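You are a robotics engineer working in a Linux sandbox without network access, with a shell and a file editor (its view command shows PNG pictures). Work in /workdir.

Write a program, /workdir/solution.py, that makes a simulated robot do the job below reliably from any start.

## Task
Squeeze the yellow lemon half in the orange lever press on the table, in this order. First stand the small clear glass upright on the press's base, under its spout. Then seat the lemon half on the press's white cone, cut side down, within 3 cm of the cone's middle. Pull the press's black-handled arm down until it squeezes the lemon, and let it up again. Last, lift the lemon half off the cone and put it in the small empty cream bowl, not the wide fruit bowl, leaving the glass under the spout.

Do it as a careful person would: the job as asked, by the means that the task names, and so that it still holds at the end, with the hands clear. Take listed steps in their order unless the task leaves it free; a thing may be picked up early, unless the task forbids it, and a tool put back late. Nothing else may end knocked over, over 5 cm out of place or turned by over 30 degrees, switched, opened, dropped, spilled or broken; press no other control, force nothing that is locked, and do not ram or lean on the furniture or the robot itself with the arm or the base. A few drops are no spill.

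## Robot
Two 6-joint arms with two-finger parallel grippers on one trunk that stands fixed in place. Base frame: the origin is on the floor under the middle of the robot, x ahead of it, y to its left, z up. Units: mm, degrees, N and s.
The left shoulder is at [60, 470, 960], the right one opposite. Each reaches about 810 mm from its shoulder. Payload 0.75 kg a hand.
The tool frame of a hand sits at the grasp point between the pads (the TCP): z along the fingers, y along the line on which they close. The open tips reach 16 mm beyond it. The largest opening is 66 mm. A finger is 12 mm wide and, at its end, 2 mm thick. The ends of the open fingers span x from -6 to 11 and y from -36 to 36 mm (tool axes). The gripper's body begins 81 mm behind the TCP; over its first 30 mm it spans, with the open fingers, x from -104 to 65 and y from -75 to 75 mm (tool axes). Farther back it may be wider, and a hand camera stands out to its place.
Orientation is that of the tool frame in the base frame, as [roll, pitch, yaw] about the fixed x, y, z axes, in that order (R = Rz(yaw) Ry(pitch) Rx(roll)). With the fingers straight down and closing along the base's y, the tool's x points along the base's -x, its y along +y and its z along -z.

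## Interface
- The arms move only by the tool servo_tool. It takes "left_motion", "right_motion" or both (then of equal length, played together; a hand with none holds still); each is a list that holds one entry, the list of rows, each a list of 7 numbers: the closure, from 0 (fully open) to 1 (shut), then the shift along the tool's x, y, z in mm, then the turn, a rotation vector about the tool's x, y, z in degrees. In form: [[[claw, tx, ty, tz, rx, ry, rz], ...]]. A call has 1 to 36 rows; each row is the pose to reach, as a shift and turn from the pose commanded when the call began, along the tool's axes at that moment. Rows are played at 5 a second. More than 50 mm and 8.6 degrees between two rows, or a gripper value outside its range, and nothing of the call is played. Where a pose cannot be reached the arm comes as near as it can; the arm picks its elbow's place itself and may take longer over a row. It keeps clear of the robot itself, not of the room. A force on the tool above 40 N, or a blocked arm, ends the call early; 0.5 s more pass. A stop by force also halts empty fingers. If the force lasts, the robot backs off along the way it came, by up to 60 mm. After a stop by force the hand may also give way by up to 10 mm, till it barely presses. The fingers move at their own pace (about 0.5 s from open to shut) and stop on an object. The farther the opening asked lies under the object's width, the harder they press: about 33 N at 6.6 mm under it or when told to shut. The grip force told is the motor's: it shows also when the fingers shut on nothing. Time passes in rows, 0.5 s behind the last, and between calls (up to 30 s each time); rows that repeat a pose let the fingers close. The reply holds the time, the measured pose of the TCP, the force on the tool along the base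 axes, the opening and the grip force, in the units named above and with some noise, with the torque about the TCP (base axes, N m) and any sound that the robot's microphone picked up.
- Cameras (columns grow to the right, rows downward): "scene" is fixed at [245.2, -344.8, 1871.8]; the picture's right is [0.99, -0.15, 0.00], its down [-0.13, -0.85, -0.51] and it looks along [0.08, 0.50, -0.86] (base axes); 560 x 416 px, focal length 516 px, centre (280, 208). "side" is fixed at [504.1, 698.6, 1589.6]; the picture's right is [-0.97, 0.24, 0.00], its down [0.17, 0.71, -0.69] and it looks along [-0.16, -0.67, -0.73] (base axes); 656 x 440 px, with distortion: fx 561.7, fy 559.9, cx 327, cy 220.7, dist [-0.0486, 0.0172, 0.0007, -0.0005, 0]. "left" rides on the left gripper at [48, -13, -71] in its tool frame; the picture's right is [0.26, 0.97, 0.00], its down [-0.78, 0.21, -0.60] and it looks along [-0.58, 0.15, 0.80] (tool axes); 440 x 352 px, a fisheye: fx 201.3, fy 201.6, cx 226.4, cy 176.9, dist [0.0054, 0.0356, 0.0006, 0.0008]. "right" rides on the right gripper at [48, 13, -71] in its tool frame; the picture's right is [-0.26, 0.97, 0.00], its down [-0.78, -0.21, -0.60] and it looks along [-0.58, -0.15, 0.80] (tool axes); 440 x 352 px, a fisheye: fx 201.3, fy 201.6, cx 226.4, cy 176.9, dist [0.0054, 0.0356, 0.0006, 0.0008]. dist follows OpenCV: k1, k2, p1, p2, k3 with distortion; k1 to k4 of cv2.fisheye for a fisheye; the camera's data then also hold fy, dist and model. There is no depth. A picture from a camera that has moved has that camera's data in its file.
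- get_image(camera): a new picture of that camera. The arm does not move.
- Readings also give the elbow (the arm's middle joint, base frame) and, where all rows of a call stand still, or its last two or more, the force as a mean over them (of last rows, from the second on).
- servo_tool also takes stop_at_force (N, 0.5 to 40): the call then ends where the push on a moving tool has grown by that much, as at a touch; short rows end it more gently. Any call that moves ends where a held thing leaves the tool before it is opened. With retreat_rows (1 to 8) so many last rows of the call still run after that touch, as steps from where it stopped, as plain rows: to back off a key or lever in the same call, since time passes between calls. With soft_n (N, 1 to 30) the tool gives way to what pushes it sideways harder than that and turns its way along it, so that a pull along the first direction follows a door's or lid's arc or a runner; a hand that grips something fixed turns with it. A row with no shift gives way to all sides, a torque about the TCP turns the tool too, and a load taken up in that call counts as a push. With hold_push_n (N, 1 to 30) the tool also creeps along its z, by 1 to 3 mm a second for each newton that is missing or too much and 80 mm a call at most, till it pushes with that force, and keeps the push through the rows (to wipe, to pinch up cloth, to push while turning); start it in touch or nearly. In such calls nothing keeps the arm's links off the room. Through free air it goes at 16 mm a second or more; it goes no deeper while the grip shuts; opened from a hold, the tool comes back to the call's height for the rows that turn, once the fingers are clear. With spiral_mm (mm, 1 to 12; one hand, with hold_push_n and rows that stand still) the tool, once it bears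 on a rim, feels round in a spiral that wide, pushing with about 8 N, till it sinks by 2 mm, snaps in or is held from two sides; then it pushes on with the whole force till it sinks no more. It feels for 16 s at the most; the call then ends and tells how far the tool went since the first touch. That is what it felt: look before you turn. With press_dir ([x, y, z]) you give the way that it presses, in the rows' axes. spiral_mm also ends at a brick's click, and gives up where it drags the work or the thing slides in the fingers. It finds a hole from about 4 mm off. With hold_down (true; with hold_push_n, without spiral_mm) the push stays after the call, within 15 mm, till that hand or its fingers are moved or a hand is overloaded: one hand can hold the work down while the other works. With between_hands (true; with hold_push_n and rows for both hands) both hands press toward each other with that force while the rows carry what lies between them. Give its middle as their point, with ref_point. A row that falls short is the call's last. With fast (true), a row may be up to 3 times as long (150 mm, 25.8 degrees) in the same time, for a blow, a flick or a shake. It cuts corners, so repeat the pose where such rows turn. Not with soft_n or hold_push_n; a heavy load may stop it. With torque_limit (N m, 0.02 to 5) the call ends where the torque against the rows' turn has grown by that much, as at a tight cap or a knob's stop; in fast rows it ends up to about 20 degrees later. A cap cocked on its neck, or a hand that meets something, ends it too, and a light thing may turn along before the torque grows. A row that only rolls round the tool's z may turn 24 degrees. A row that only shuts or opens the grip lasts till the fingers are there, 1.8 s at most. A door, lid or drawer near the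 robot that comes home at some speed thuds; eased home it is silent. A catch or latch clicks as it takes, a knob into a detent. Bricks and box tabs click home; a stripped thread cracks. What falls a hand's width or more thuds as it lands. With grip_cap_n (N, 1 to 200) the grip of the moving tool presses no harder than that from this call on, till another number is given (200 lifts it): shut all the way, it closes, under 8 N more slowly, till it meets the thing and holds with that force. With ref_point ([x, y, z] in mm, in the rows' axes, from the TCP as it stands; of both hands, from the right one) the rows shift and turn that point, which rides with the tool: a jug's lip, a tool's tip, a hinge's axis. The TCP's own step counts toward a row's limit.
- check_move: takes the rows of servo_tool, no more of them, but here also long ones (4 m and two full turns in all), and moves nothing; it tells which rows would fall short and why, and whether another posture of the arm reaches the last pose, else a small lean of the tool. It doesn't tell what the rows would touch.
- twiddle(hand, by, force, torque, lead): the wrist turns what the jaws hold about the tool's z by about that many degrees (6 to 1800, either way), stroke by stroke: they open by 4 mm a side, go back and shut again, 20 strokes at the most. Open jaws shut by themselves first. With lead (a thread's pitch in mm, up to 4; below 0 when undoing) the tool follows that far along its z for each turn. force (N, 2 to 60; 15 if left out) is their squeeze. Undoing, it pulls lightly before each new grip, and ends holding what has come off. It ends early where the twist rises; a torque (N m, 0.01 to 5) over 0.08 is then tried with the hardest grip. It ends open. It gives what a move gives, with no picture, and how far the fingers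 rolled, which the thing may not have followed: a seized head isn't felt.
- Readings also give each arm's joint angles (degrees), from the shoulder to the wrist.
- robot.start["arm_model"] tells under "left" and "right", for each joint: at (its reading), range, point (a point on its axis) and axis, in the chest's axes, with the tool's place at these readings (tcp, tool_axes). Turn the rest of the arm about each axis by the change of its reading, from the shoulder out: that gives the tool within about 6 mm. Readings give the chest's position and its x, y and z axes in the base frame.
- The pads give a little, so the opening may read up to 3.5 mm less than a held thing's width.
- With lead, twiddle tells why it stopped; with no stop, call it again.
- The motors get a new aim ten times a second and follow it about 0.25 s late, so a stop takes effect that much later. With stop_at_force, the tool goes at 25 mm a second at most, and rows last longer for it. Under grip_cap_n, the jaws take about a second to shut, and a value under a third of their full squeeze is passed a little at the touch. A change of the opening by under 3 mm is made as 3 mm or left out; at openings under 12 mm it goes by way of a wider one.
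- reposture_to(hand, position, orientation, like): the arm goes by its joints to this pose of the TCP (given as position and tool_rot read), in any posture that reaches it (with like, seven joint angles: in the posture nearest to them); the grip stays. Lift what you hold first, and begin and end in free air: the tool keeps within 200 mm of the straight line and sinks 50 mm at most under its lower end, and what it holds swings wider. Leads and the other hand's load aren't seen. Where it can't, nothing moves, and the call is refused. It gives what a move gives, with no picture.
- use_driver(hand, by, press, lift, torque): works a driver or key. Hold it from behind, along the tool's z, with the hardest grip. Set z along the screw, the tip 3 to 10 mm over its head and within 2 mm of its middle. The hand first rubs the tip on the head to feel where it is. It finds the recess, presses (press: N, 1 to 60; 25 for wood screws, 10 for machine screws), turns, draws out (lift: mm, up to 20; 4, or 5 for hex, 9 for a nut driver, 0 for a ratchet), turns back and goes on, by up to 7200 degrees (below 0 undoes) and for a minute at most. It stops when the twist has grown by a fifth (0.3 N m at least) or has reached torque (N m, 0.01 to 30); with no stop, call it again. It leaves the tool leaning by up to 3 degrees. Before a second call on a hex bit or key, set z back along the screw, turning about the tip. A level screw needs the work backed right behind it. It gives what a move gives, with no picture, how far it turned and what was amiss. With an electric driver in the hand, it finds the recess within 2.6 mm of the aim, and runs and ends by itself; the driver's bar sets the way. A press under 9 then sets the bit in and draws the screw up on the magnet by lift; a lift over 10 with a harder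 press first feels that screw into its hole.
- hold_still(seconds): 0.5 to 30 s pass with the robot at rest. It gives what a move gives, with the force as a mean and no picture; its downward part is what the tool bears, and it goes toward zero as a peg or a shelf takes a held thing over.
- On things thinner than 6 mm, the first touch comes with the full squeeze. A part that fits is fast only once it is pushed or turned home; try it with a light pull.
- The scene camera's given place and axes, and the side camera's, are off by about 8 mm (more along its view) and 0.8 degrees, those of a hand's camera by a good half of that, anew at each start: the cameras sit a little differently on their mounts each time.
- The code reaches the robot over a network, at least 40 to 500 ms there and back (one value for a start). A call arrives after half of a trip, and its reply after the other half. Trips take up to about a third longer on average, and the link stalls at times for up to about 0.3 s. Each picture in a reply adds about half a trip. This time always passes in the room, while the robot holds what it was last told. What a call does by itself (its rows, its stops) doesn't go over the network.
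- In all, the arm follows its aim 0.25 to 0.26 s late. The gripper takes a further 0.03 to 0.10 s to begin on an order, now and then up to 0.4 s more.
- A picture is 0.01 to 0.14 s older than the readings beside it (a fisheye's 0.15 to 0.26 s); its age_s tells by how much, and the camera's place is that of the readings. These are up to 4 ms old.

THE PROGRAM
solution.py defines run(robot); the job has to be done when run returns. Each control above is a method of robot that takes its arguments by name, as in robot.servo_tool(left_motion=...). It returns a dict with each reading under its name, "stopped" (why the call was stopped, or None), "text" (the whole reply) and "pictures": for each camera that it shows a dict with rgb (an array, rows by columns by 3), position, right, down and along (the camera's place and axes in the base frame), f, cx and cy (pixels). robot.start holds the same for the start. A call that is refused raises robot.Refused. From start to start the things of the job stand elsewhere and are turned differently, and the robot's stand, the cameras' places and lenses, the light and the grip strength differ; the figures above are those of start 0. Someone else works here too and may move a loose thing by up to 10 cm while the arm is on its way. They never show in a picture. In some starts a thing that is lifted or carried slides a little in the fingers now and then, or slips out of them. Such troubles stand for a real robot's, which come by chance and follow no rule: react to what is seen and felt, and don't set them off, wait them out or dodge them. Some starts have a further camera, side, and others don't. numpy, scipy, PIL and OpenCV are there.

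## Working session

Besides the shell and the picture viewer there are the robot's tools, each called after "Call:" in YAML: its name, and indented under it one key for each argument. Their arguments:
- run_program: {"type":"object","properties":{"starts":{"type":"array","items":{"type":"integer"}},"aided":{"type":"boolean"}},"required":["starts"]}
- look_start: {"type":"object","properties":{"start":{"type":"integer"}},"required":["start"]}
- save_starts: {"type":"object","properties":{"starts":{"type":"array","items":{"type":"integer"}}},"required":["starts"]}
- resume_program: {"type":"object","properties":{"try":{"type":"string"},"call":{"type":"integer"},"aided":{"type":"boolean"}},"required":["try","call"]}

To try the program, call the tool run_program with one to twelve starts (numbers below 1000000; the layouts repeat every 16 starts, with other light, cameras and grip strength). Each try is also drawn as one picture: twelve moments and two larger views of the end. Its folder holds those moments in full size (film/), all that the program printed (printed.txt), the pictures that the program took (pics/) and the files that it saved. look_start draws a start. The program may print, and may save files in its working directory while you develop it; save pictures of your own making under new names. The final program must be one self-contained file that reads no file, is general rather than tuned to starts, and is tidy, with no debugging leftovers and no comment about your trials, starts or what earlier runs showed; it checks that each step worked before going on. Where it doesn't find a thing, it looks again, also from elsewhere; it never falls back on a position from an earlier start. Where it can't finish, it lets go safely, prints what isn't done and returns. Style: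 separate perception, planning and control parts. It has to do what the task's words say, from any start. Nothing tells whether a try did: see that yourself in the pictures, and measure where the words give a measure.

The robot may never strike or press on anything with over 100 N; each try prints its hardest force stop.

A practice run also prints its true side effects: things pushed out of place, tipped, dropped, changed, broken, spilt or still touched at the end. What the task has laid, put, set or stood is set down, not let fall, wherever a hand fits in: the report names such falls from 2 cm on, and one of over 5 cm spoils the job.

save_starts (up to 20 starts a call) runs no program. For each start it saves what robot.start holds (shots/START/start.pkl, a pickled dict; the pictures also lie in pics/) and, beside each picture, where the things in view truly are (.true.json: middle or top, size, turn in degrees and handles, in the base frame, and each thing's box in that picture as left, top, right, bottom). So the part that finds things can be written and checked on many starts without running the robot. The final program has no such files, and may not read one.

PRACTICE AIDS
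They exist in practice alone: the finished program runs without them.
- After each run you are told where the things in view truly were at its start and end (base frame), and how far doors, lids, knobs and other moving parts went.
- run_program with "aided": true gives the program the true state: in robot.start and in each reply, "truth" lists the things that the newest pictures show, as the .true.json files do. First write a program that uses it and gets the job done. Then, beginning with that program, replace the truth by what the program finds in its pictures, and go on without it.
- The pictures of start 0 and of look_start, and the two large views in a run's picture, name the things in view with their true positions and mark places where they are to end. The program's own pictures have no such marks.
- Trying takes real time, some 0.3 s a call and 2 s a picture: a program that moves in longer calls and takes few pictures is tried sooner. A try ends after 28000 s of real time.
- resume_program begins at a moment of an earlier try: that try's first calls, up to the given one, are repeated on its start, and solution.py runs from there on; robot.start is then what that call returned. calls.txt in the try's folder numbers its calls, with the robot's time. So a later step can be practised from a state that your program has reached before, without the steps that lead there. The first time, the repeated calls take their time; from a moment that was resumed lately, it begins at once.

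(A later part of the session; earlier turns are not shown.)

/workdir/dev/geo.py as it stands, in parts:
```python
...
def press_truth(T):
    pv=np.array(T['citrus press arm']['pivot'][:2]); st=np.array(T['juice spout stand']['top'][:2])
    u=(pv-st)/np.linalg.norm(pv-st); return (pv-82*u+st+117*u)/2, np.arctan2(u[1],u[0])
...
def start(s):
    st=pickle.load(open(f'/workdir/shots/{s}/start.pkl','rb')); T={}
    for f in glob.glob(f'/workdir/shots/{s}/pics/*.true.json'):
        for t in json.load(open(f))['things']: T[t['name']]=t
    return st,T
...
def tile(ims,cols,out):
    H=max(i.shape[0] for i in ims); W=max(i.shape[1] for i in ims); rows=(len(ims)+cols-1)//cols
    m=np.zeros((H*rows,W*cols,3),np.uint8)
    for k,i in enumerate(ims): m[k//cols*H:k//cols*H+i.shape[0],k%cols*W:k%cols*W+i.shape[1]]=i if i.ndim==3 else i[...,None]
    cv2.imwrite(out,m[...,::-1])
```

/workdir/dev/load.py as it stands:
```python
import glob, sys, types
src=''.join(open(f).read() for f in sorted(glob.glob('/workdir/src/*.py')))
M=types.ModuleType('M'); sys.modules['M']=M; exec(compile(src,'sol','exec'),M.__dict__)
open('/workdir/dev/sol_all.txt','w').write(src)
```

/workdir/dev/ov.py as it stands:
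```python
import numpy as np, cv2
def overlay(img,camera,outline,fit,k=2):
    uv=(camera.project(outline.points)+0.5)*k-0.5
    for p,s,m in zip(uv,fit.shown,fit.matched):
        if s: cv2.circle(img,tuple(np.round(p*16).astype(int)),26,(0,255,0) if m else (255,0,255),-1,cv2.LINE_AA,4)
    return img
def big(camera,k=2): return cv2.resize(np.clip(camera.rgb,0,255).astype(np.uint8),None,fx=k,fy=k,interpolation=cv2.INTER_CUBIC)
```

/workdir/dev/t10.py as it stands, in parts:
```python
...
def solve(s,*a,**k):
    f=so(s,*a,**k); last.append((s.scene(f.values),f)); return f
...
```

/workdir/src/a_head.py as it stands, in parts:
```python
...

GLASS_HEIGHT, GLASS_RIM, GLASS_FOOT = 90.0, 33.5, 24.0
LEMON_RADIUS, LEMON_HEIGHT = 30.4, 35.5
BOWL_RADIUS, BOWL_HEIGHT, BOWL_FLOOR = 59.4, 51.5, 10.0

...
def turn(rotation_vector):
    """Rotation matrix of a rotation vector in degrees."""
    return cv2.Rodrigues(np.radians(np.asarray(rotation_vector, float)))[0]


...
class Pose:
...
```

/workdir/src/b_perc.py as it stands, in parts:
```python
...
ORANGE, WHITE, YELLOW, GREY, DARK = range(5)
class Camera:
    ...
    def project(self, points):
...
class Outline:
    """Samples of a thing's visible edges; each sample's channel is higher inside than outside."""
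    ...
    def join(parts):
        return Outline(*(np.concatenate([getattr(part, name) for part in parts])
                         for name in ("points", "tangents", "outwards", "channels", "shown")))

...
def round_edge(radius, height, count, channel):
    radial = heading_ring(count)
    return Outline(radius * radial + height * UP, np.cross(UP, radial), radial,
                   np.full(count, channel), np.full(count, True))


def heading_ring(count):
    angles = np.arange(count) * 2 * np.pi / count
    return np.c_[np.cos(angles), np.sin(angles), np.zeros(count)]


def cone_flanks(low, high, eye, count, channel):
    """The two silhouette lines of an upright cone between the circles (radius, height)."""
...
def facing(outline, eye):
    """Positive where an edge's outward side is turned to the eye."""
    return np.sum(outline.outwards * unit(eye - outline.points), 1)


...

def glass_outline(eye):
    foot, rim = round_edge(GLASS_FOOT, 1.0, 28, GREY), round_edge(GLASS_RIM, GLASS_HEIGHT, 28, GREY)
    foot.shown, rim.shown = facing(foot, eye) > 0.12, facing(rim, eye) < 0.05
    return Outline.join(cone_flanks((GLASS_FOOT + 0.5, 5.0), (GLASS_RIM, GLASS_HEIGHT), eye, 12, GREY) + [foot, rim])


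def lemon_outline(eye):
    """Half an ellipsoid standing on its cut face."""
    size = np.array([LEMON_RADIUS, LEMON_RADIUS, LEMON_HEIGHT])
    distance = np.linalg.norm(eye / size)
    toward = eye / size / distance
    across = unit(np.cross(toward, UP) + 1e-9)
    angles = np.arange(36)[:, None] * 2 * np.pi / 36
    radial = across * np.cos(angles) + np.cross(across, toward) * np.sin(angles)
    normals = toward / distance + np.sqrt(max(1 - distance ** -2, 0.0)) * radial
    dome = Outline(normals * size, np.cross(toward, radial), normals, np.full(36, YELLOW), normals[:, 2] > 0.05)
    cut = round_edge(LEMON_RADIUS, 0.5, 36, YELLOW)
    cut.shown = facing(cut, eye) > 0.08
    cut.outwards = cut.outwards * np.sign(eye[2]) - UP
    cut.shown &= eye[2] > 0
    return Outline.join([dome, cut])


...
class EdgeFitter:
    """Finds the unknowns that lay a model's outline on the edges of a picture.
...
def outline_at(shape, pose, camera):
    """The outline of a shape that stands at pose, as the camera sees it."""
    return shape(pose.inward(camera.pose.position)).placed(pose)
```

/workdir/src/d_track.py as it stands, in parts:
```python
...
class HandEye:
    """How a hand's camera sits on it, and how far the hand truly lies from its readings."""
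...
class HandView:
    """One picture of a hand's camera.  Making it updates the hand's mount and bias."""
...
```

View /workdir/v/m.png

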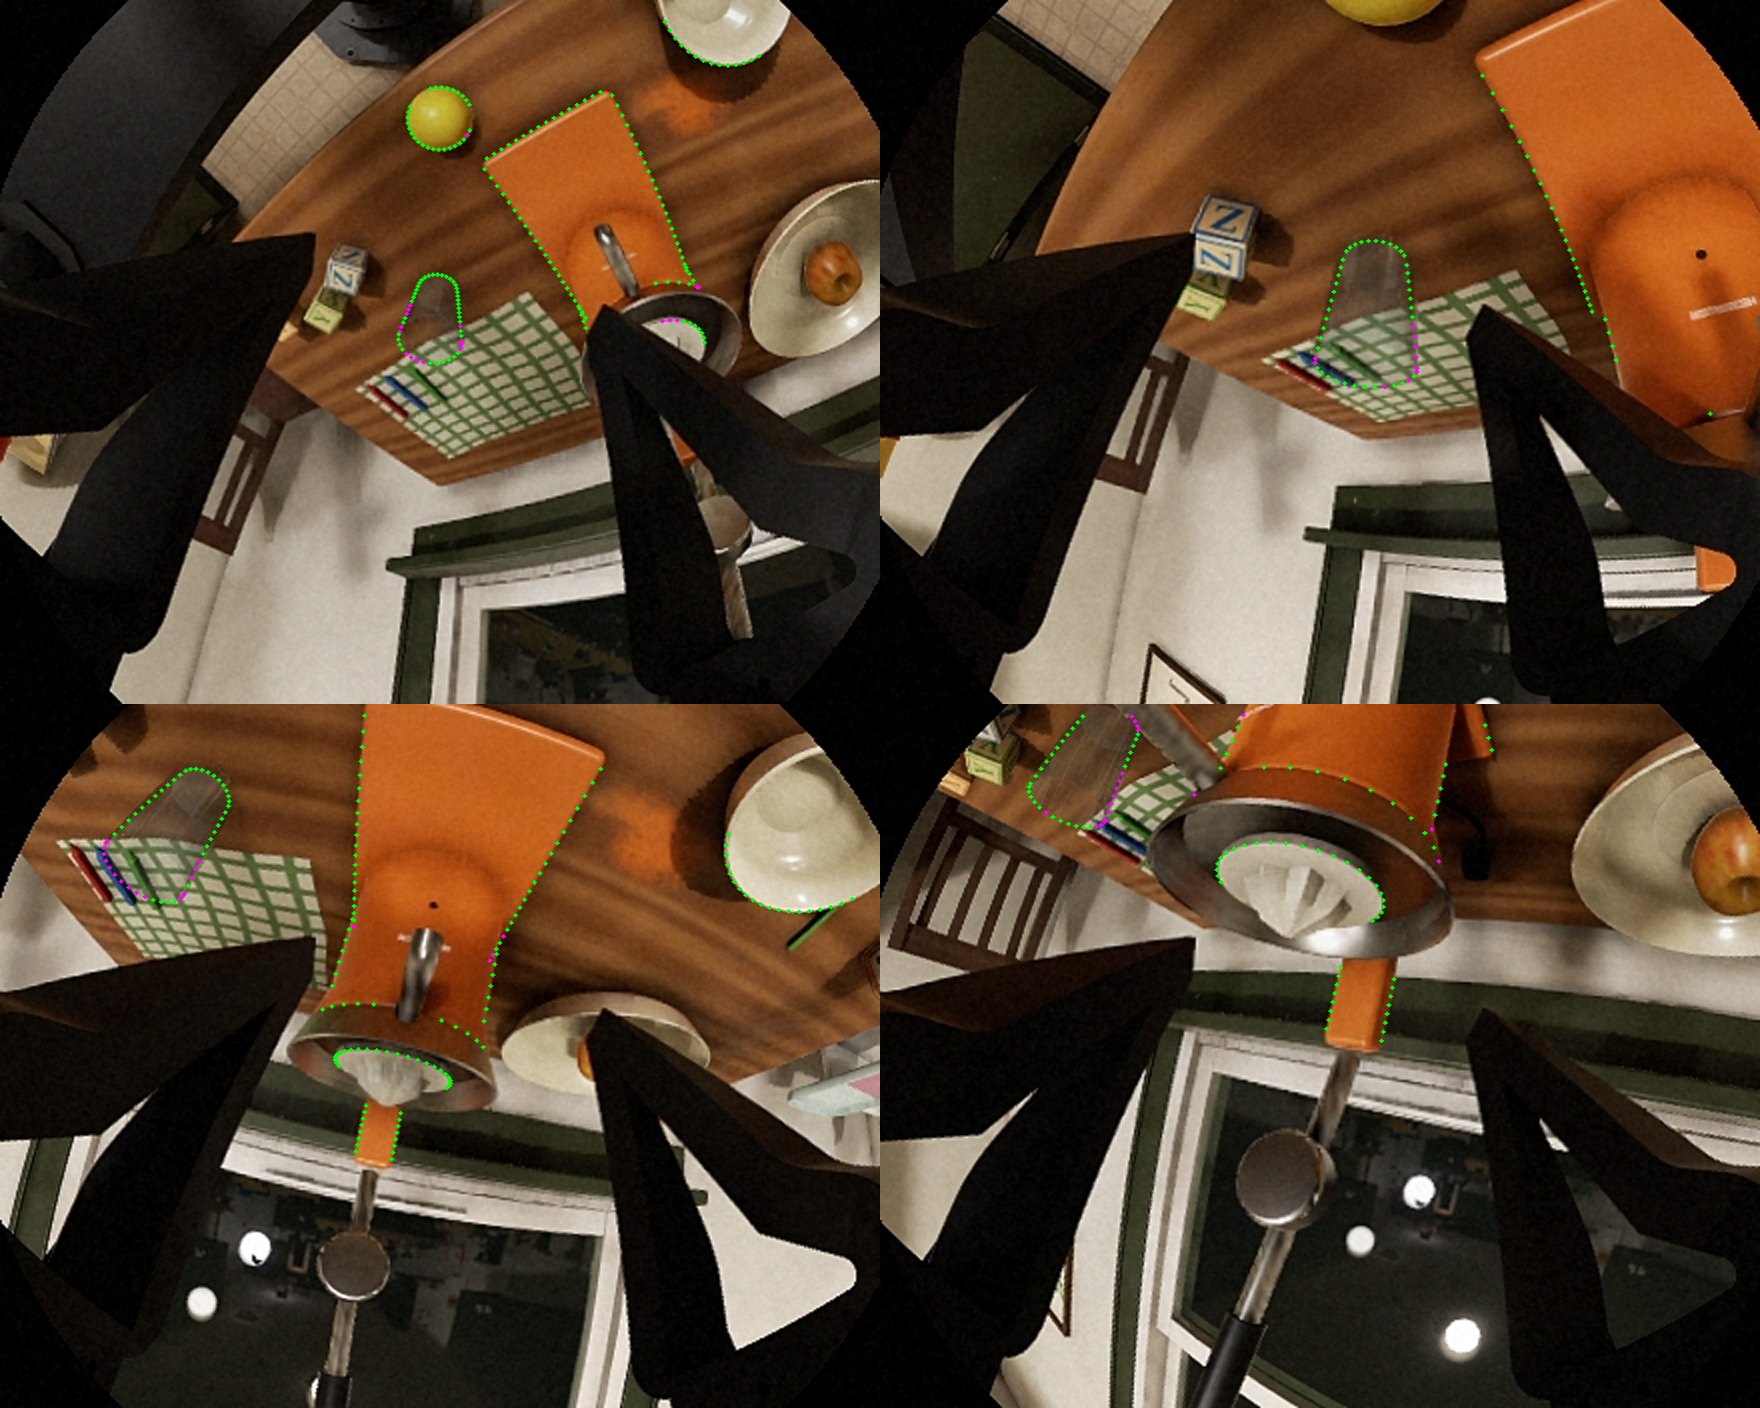

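```bash
cd /workdir/dev; cat > t11.py <<'E'
from geo import start, tile, Rot, press_truth
import numpy as np, pickle, sys, time
from load import M
from ov import *
np.set_printoptions(precision=1,suppress=True)
def rd(r,h): return M.Pose(np.array(r[h+'_position'],float),Rot.from_euler('xyz',r[h+'_tool_rot'],degrees=True).as_matrix())
res={}; ims=[]
for run,s in (('003_start1',1),('003_start9',9),('002_start3',3)):
    st,T=start(s); eye=M.HandEye(rd(st,'left'),st['pictures']['left']); c,a=press_truth(T)
    press=M.Pose(np.r_[c,745.],M.turn([0,0,np.degrees(a)]))
    for e in pickle.load(open(f'../runs/{run}/log.pkl','rb')):
        if e['cam']!='left' or e['tag'][0]=='f' and s!=3: continue
        v=M.HandView(eye,e['pic'],e['read']['left_grip_width'],press); cam=v.camera
        for n,sh,ks in (('juice glass',M.glass_outline,['GLASS_FOOT','GLASS_RIM','GLASS_HEIGHT']),('lemon half',M.lemon_outline,['LEMON_RADIUS','LEMON_HEIGHT']),('dessert bowl',M.bowl_outline,['BOWL_RADIUS','BOWL_HEIGHT'])):
            p=np.r_[T[n]['centre'][:2],745.]; k0=[getattr(M,k) for k in ks]
            def sc(x):
                for k,b,d in zip(ks,k0,x[2:]): setattr(M,k,b+d)
                return cam,M.outline_at(sh,M.Pose(p+np.r_[x[:2],0]),cam)
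            f=M.EdgeFitter(sc,[1.5,1.5]+[3]*len(ks),v.behind_hand_or_press).solve(tries=300); sc(np.zeros(5))
            if f.matched.sum()>=30: print(s,e['tag'],n,f.matched.sum(),f.shown.sum(),f.values); res.setdefault(n,[]).append(f.values)
            if n[0]=='j' and e['tag'] in ('v3','c','v2','b'):
                u=cam.project(p+[0,0,45]).astype(int); ims.append(big(cam,5)[max(0,u[1]*5-270):u[1]*5+270,max(0,u[0]*5-230):u[0]*5+230])
for n,r in res.items(): print(n,np.median(r,0))
tile(ims,3,'../v/m.png')
E
python3 t11.py | tail -70
```

```text
1 v0 juice glass 43 50 [ 0.4 -0.9 -2.  -1.9  2. ]
1 v0 dessert bowl 48 48 [0.4 0.2 0.9 0.7]
1 v1 juice glass 43 52 [ 0.4 -0.6 -2.5 -3.   0.9]
1 v1 lemon half 30 33 [ 1.4 -1.1  0.1  0.1]
1 v2 juice glass 36 48 [ 0.2 -0.5 -2.  -2.2  0.6]
1 v2 lemon half 32 32 [ 1.  -0.3  0.2 -0.5]
1 v3 juice glass 30 43 [ 0.9 -0.4 -1.6 -0.  -0.5]
1 v3 lemon half 32 32 [ 0.8 -0.1  0.3 -1.5]
1 v4 juice glass 40 52 [ 0.1 -1.8 -1.  -1.6  1.2]
1 v5 juice glass 37 52 [ 0.6 -1.7 -1.3 -1.3  3. ]
1 v5 dessert bowl 36 36 [-2.   1.2  1.3  0.2]
1 v12 lemon half 30 33 [-1.4 -1.6 -0.3  1.4]
1 v16 lemon half 31 33 [-0.9 -2.1 -0.2  1.1]
9 v0 juice glass 42 52 [ 1.4 -0.3 -2.6 -0.3  1.8]
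9 v0 dessert bowl 48 48 [-0.8  0.   0.7 -0.4]
9 v1 juice glass 38 52 [ 0.3 -1.1 -2.5 -1.3  2.4]
9 v2 juice glass 37 50 [ 0.1 -1.3 -1.8 -1.   2.2]
9 v3 juice glass 36 50 [-0.6 -1.9 -1.4  1.9  0. ]
9 v5 juice glass 35 52 [ 0.  -1.6 -2.1  1.1  1.8]
9 v11 juice glass 31 43 [-0.2 -0.3 -0.6  1.7  2.2]
9 v12 lemon half 33 35 [-1.6 -1.4  0.1  0.5]
9 v16 lemon half 35 35 [-0.5 -1.1  0.2  0.3]
3 a juice glass 49 51 [-0.5 -1.2 -2.5  1.1  1.1]
3 a dessert bowl 48 48 [ 0.1 -0.1  0.7  0.1]
3 b juice glass 38 51 [-0.1  0.1 -2.8  1.2 -0.3]
3 b lemon half 31 31 [ 0.9  0.2  0.1 -0. ]
3 c juice glass 39 51 [-0.3 -1.3 -0.7 -0.6  2.3]
3 d juice glass 41 51 [-0.5 -1.3 -1.4 -0.4  2.2]
3 e juice glass 38 43 [ 0.3 -0.4 -1.7  0.9  1.4]
3 f juice glass 39 50 [ 0.1 -1.1 -1.4  1.9  0.7]
juice glass [ 0.1 -1.1 -1.8 -0.4  1.6]
dessert bowl [-0.4  0.1  0.8  0.1]
lemon half [ 0.2 -1.1  0.1  0.2]
```

View /workdir/v/m.png

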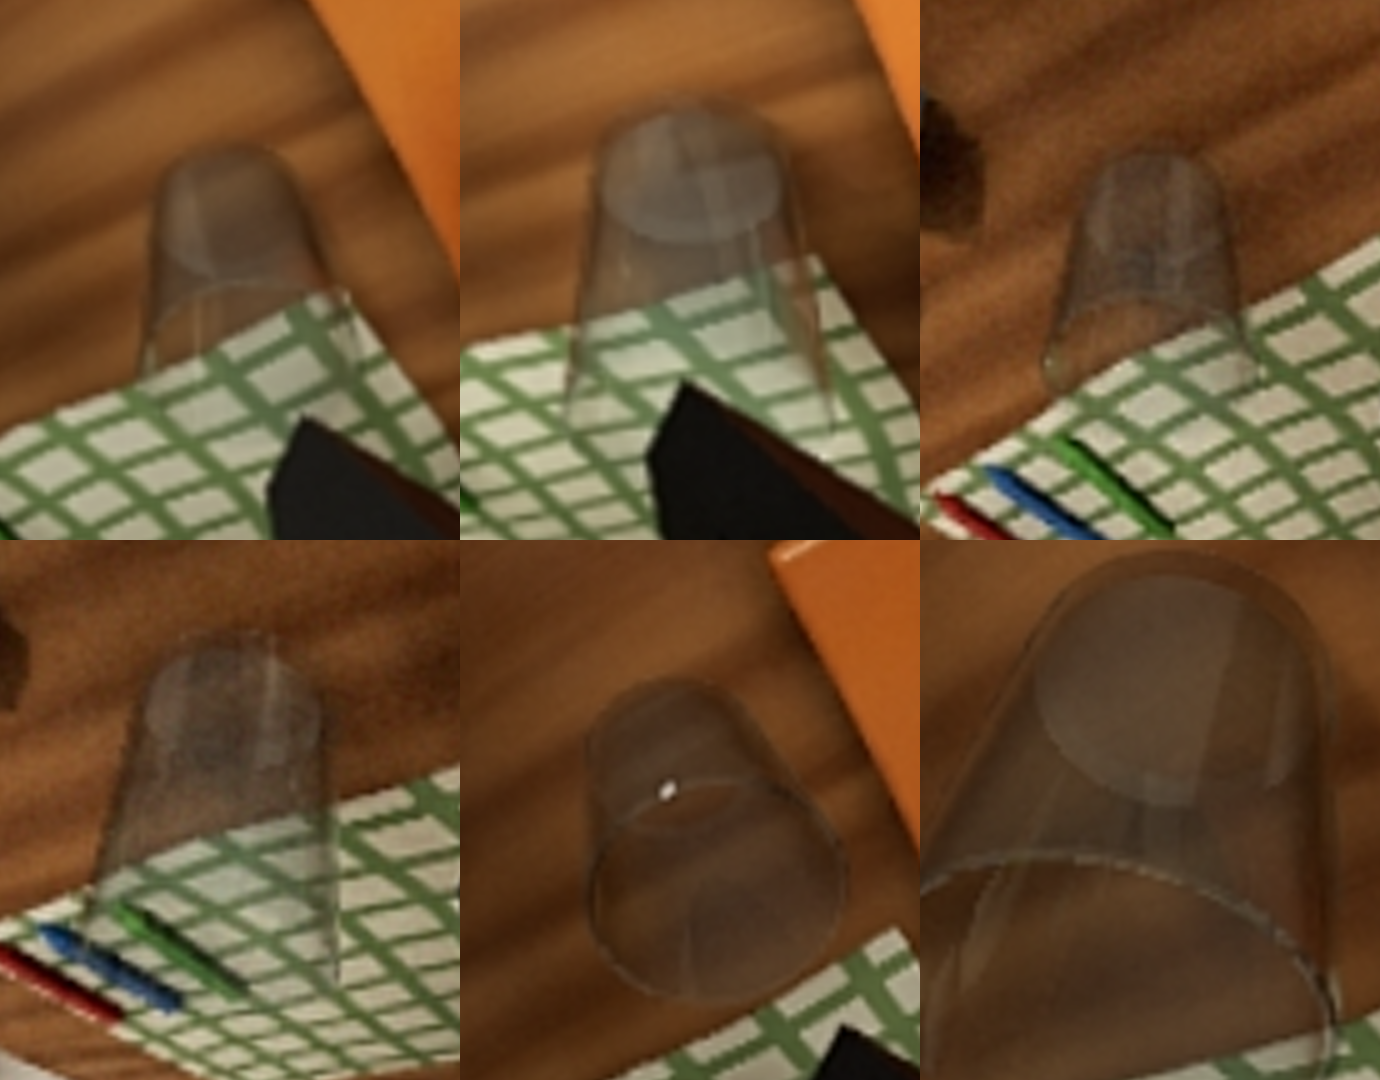

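```bash
cd /workdir; python3 - <<'E'
import re
p='src/b_perc.py'; s=open(p).read()
a=s.index('def glass_outline'); b=s.index('def lemon_outline')
s=s[:a]+'''def glass_outline(eye):
    """The flanks, the far rim and the pale inner floor, which shows better than the foot."""
    floor, rim = round_edge(GLASS_FLOOR_RADIUS, GLASS_FLOOR, 32, GREY), round_edge(GLASS_RIM, GLASS_HEIGHT, 28, GREY)
    rim.shown = facing(rim, eye) < 0.05
    flanks = cone_flanks((GLASS_FOOT + 1.2, 12.0), (GLASS_RIM, GLASS_HEIGHT), eye, 14, GREY)
    return Outline.join(flanks + [floor, rim])


'''+s[b:]
open(p,'w').write(s)
p='src/a_head.py'; s=open(p).read()
s=s.replace("GLASS_HEIGHT, GLASS_RIM, GLASS_FOOT = 90.0, 33.5, 24.0\n","GLASS_HEIGHT, GLASS_RIM, GLASS_FOOT = 90.0, 33.5, 24.0\nGLASS_FLOOR, GLASS_FLOOR_RADIUS = 7.0, 22.0\n").replace("59.4, 51.5, 10.0","60.1, 51.5, 10.0")
open(p,'w').write(s)
E
cd dev; sed -i "s/\['GLASS_FOOT','GLASS_RIM','GLASS_HEIGHT'\]/['GLASS_FOOT','GLASS_RIM','GLASS_FLOOR','GLASS_FLOOR_RADIUS']/; s/np.zeros(5)/np.zeros(6)/" t11.py; python3 t11.py | grep glass
```

```text
1 v0 juice glass 66 75 [ 0.8 -1.1 -1.8 -2.   2.3  3.9]
1 v1 juice glass 58 76 [ 0.9 -1.  -2.3 -3.1  2.2  3.2]
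1 v2 juice glass 54 73 [ 0.6 -0.8 -2.3 -2.1  1.2  3.2]
1 v3 juice glass 57 66 [ 0.4 -0.9 -0.6 -2.4  3.3  4.6]
1 v4 juice glass 57 76 [-0.3 -1.6 -0.4 -2.2  1.6  4.7]
1 v5 juice glass 63 76 [-0.3 -1.1 -0.3 -3.1  2.8  4.5]
1 v6 juice glass 35 50 [ 0.8 -1.7 -1.1 -1.4  3.3  3.4]
1 v12 juice glass 48 57 [-0.5 -0.6  0.2  0.1  2.6  4. ]
1 v13 juice glass 32 38 [-0.5 -0.4 -0.5  0.2  0.8  3.7]
1 v17 juice glass 31 31 [ 0.4 -0.1 -0.3 -0.4  2.3  3.9]
9 v0 juice glass 64 76 [ 1.3 -0.8 -1.3 -1.4  3.2  3.5]
9 v1 juice glass 59 76 [ 0.5 -1.6 -2.5 -2.4  2.4  3.9]
9 v2 juice glass 55 75 [-0.1 -1.4 -1.8 -1.8  1.6  3.6]
9 v3 juice glass 55 75 [-1.2 -1.8  0.1  1.3  1.3  5. ]
9 v4 juice glass 45 57 [-1.  -1.4  0.  -1.6  2.   4.5]
9 v5 juice glass 53 76 [-0.5 -1.5 -0.7 -0.8  2.1  4.2]
9 v10 juice glass 47 52 [ 1.  -1.4 -1.9  2.2  4.2  3.5]
9 v11 juice glass 54 68 [-0.2 -1.3 -0.3  2.1  5.1  4. ]
3 a juice glass 70 76 [-0.  -1.9 -2.   1.1  2.   3. ]
3 b juice glass 58 77 [ 0.3 -1.5 -4.5  0.7  1.1  2.9]
3 c juice glass 58 77 [ 0.6 -1.7 -0.6  0.4  1.1  4.8]
3 d juice glass 59 76 [-0.1 -2.1 -1.7  0.3  0.6  4.7]
3 e juice glass 60 67 [ 0.7 -1.1 -1.6  1.3  2.8  4.3]
3 f juice glass 63 77 [ 0.9 -1.4 -0.1  1.8  2.6  4.5]
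juice glass [ 0.3 -1.4 -0.9 -0.6  2.3  3.9]
```

```bash
cd /workdir/dev; cat > t12.py <<'E'
from geo import start, tile, Rot, press_truth
import numpy as np, pickle, sys, time
from load import M
from ov import *
def rd(r,h): return M.Pose(np.array(r[h+'_position'],float),Rot.from_euler('xyz',r[h+'_tool_rot'],degrees=True).as_matrix())
ims=[]
for run,s,tags in (('003_start1',1,['v3']),('003_start9',9,['v3']),('002_start3',3,['c','d'])):
    st,T=start(s); eye=M.HandEye(rd(st,'left'),st['pictures']['left']); c,a=press_truth(T)
    press=M.Pose(np.r_[c,745.],M.turn([0,0,np.degrees(a)]))
    for e in pickle.load(open(f'../runs/{run}/log.pkl','rb'))[:7]:
        if e['cam']!='left': continue
        v=M.HandView(eye,e['pic'],e['read']['left_grip_width'],press); cam=v.camera
        if e['tag'] not in tags: continue
        p=np.r_[T['juice glass']['centre'][:2],745.]; k=6
        im=big(cam,k); g=cv2.resize(cv2.GaussianBlur(cam.rgb,(0,0),0.7),None,fx=k,fy=k,interpolation=cv2.INTER_CUBIC); im=np.clip(g*[1.6,2.0,3.0],0,255).astype(np.uint8)
        u=cam.project(p+[0,0,45]).astype(int)*k
        for r,h in ((27,0),(26,9),(33.5,90),(30.25,45)):
            for q in (cam.project(p+M.heading_ring(24)*r+[0,0,h])+0.5)*k-0.5: cv2.circle(im,tuple(q.astype(int)),2,(255,0,0) if h==9 else (0,255,255),-1)
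        ims.append(im[max(0,u[1]-400):u[1]+450,max(0,u[0]-400):u[0]+400])
tile(ims,2,'../v/m.png')
E
python3 t12.py
```

```text
(no output)
```

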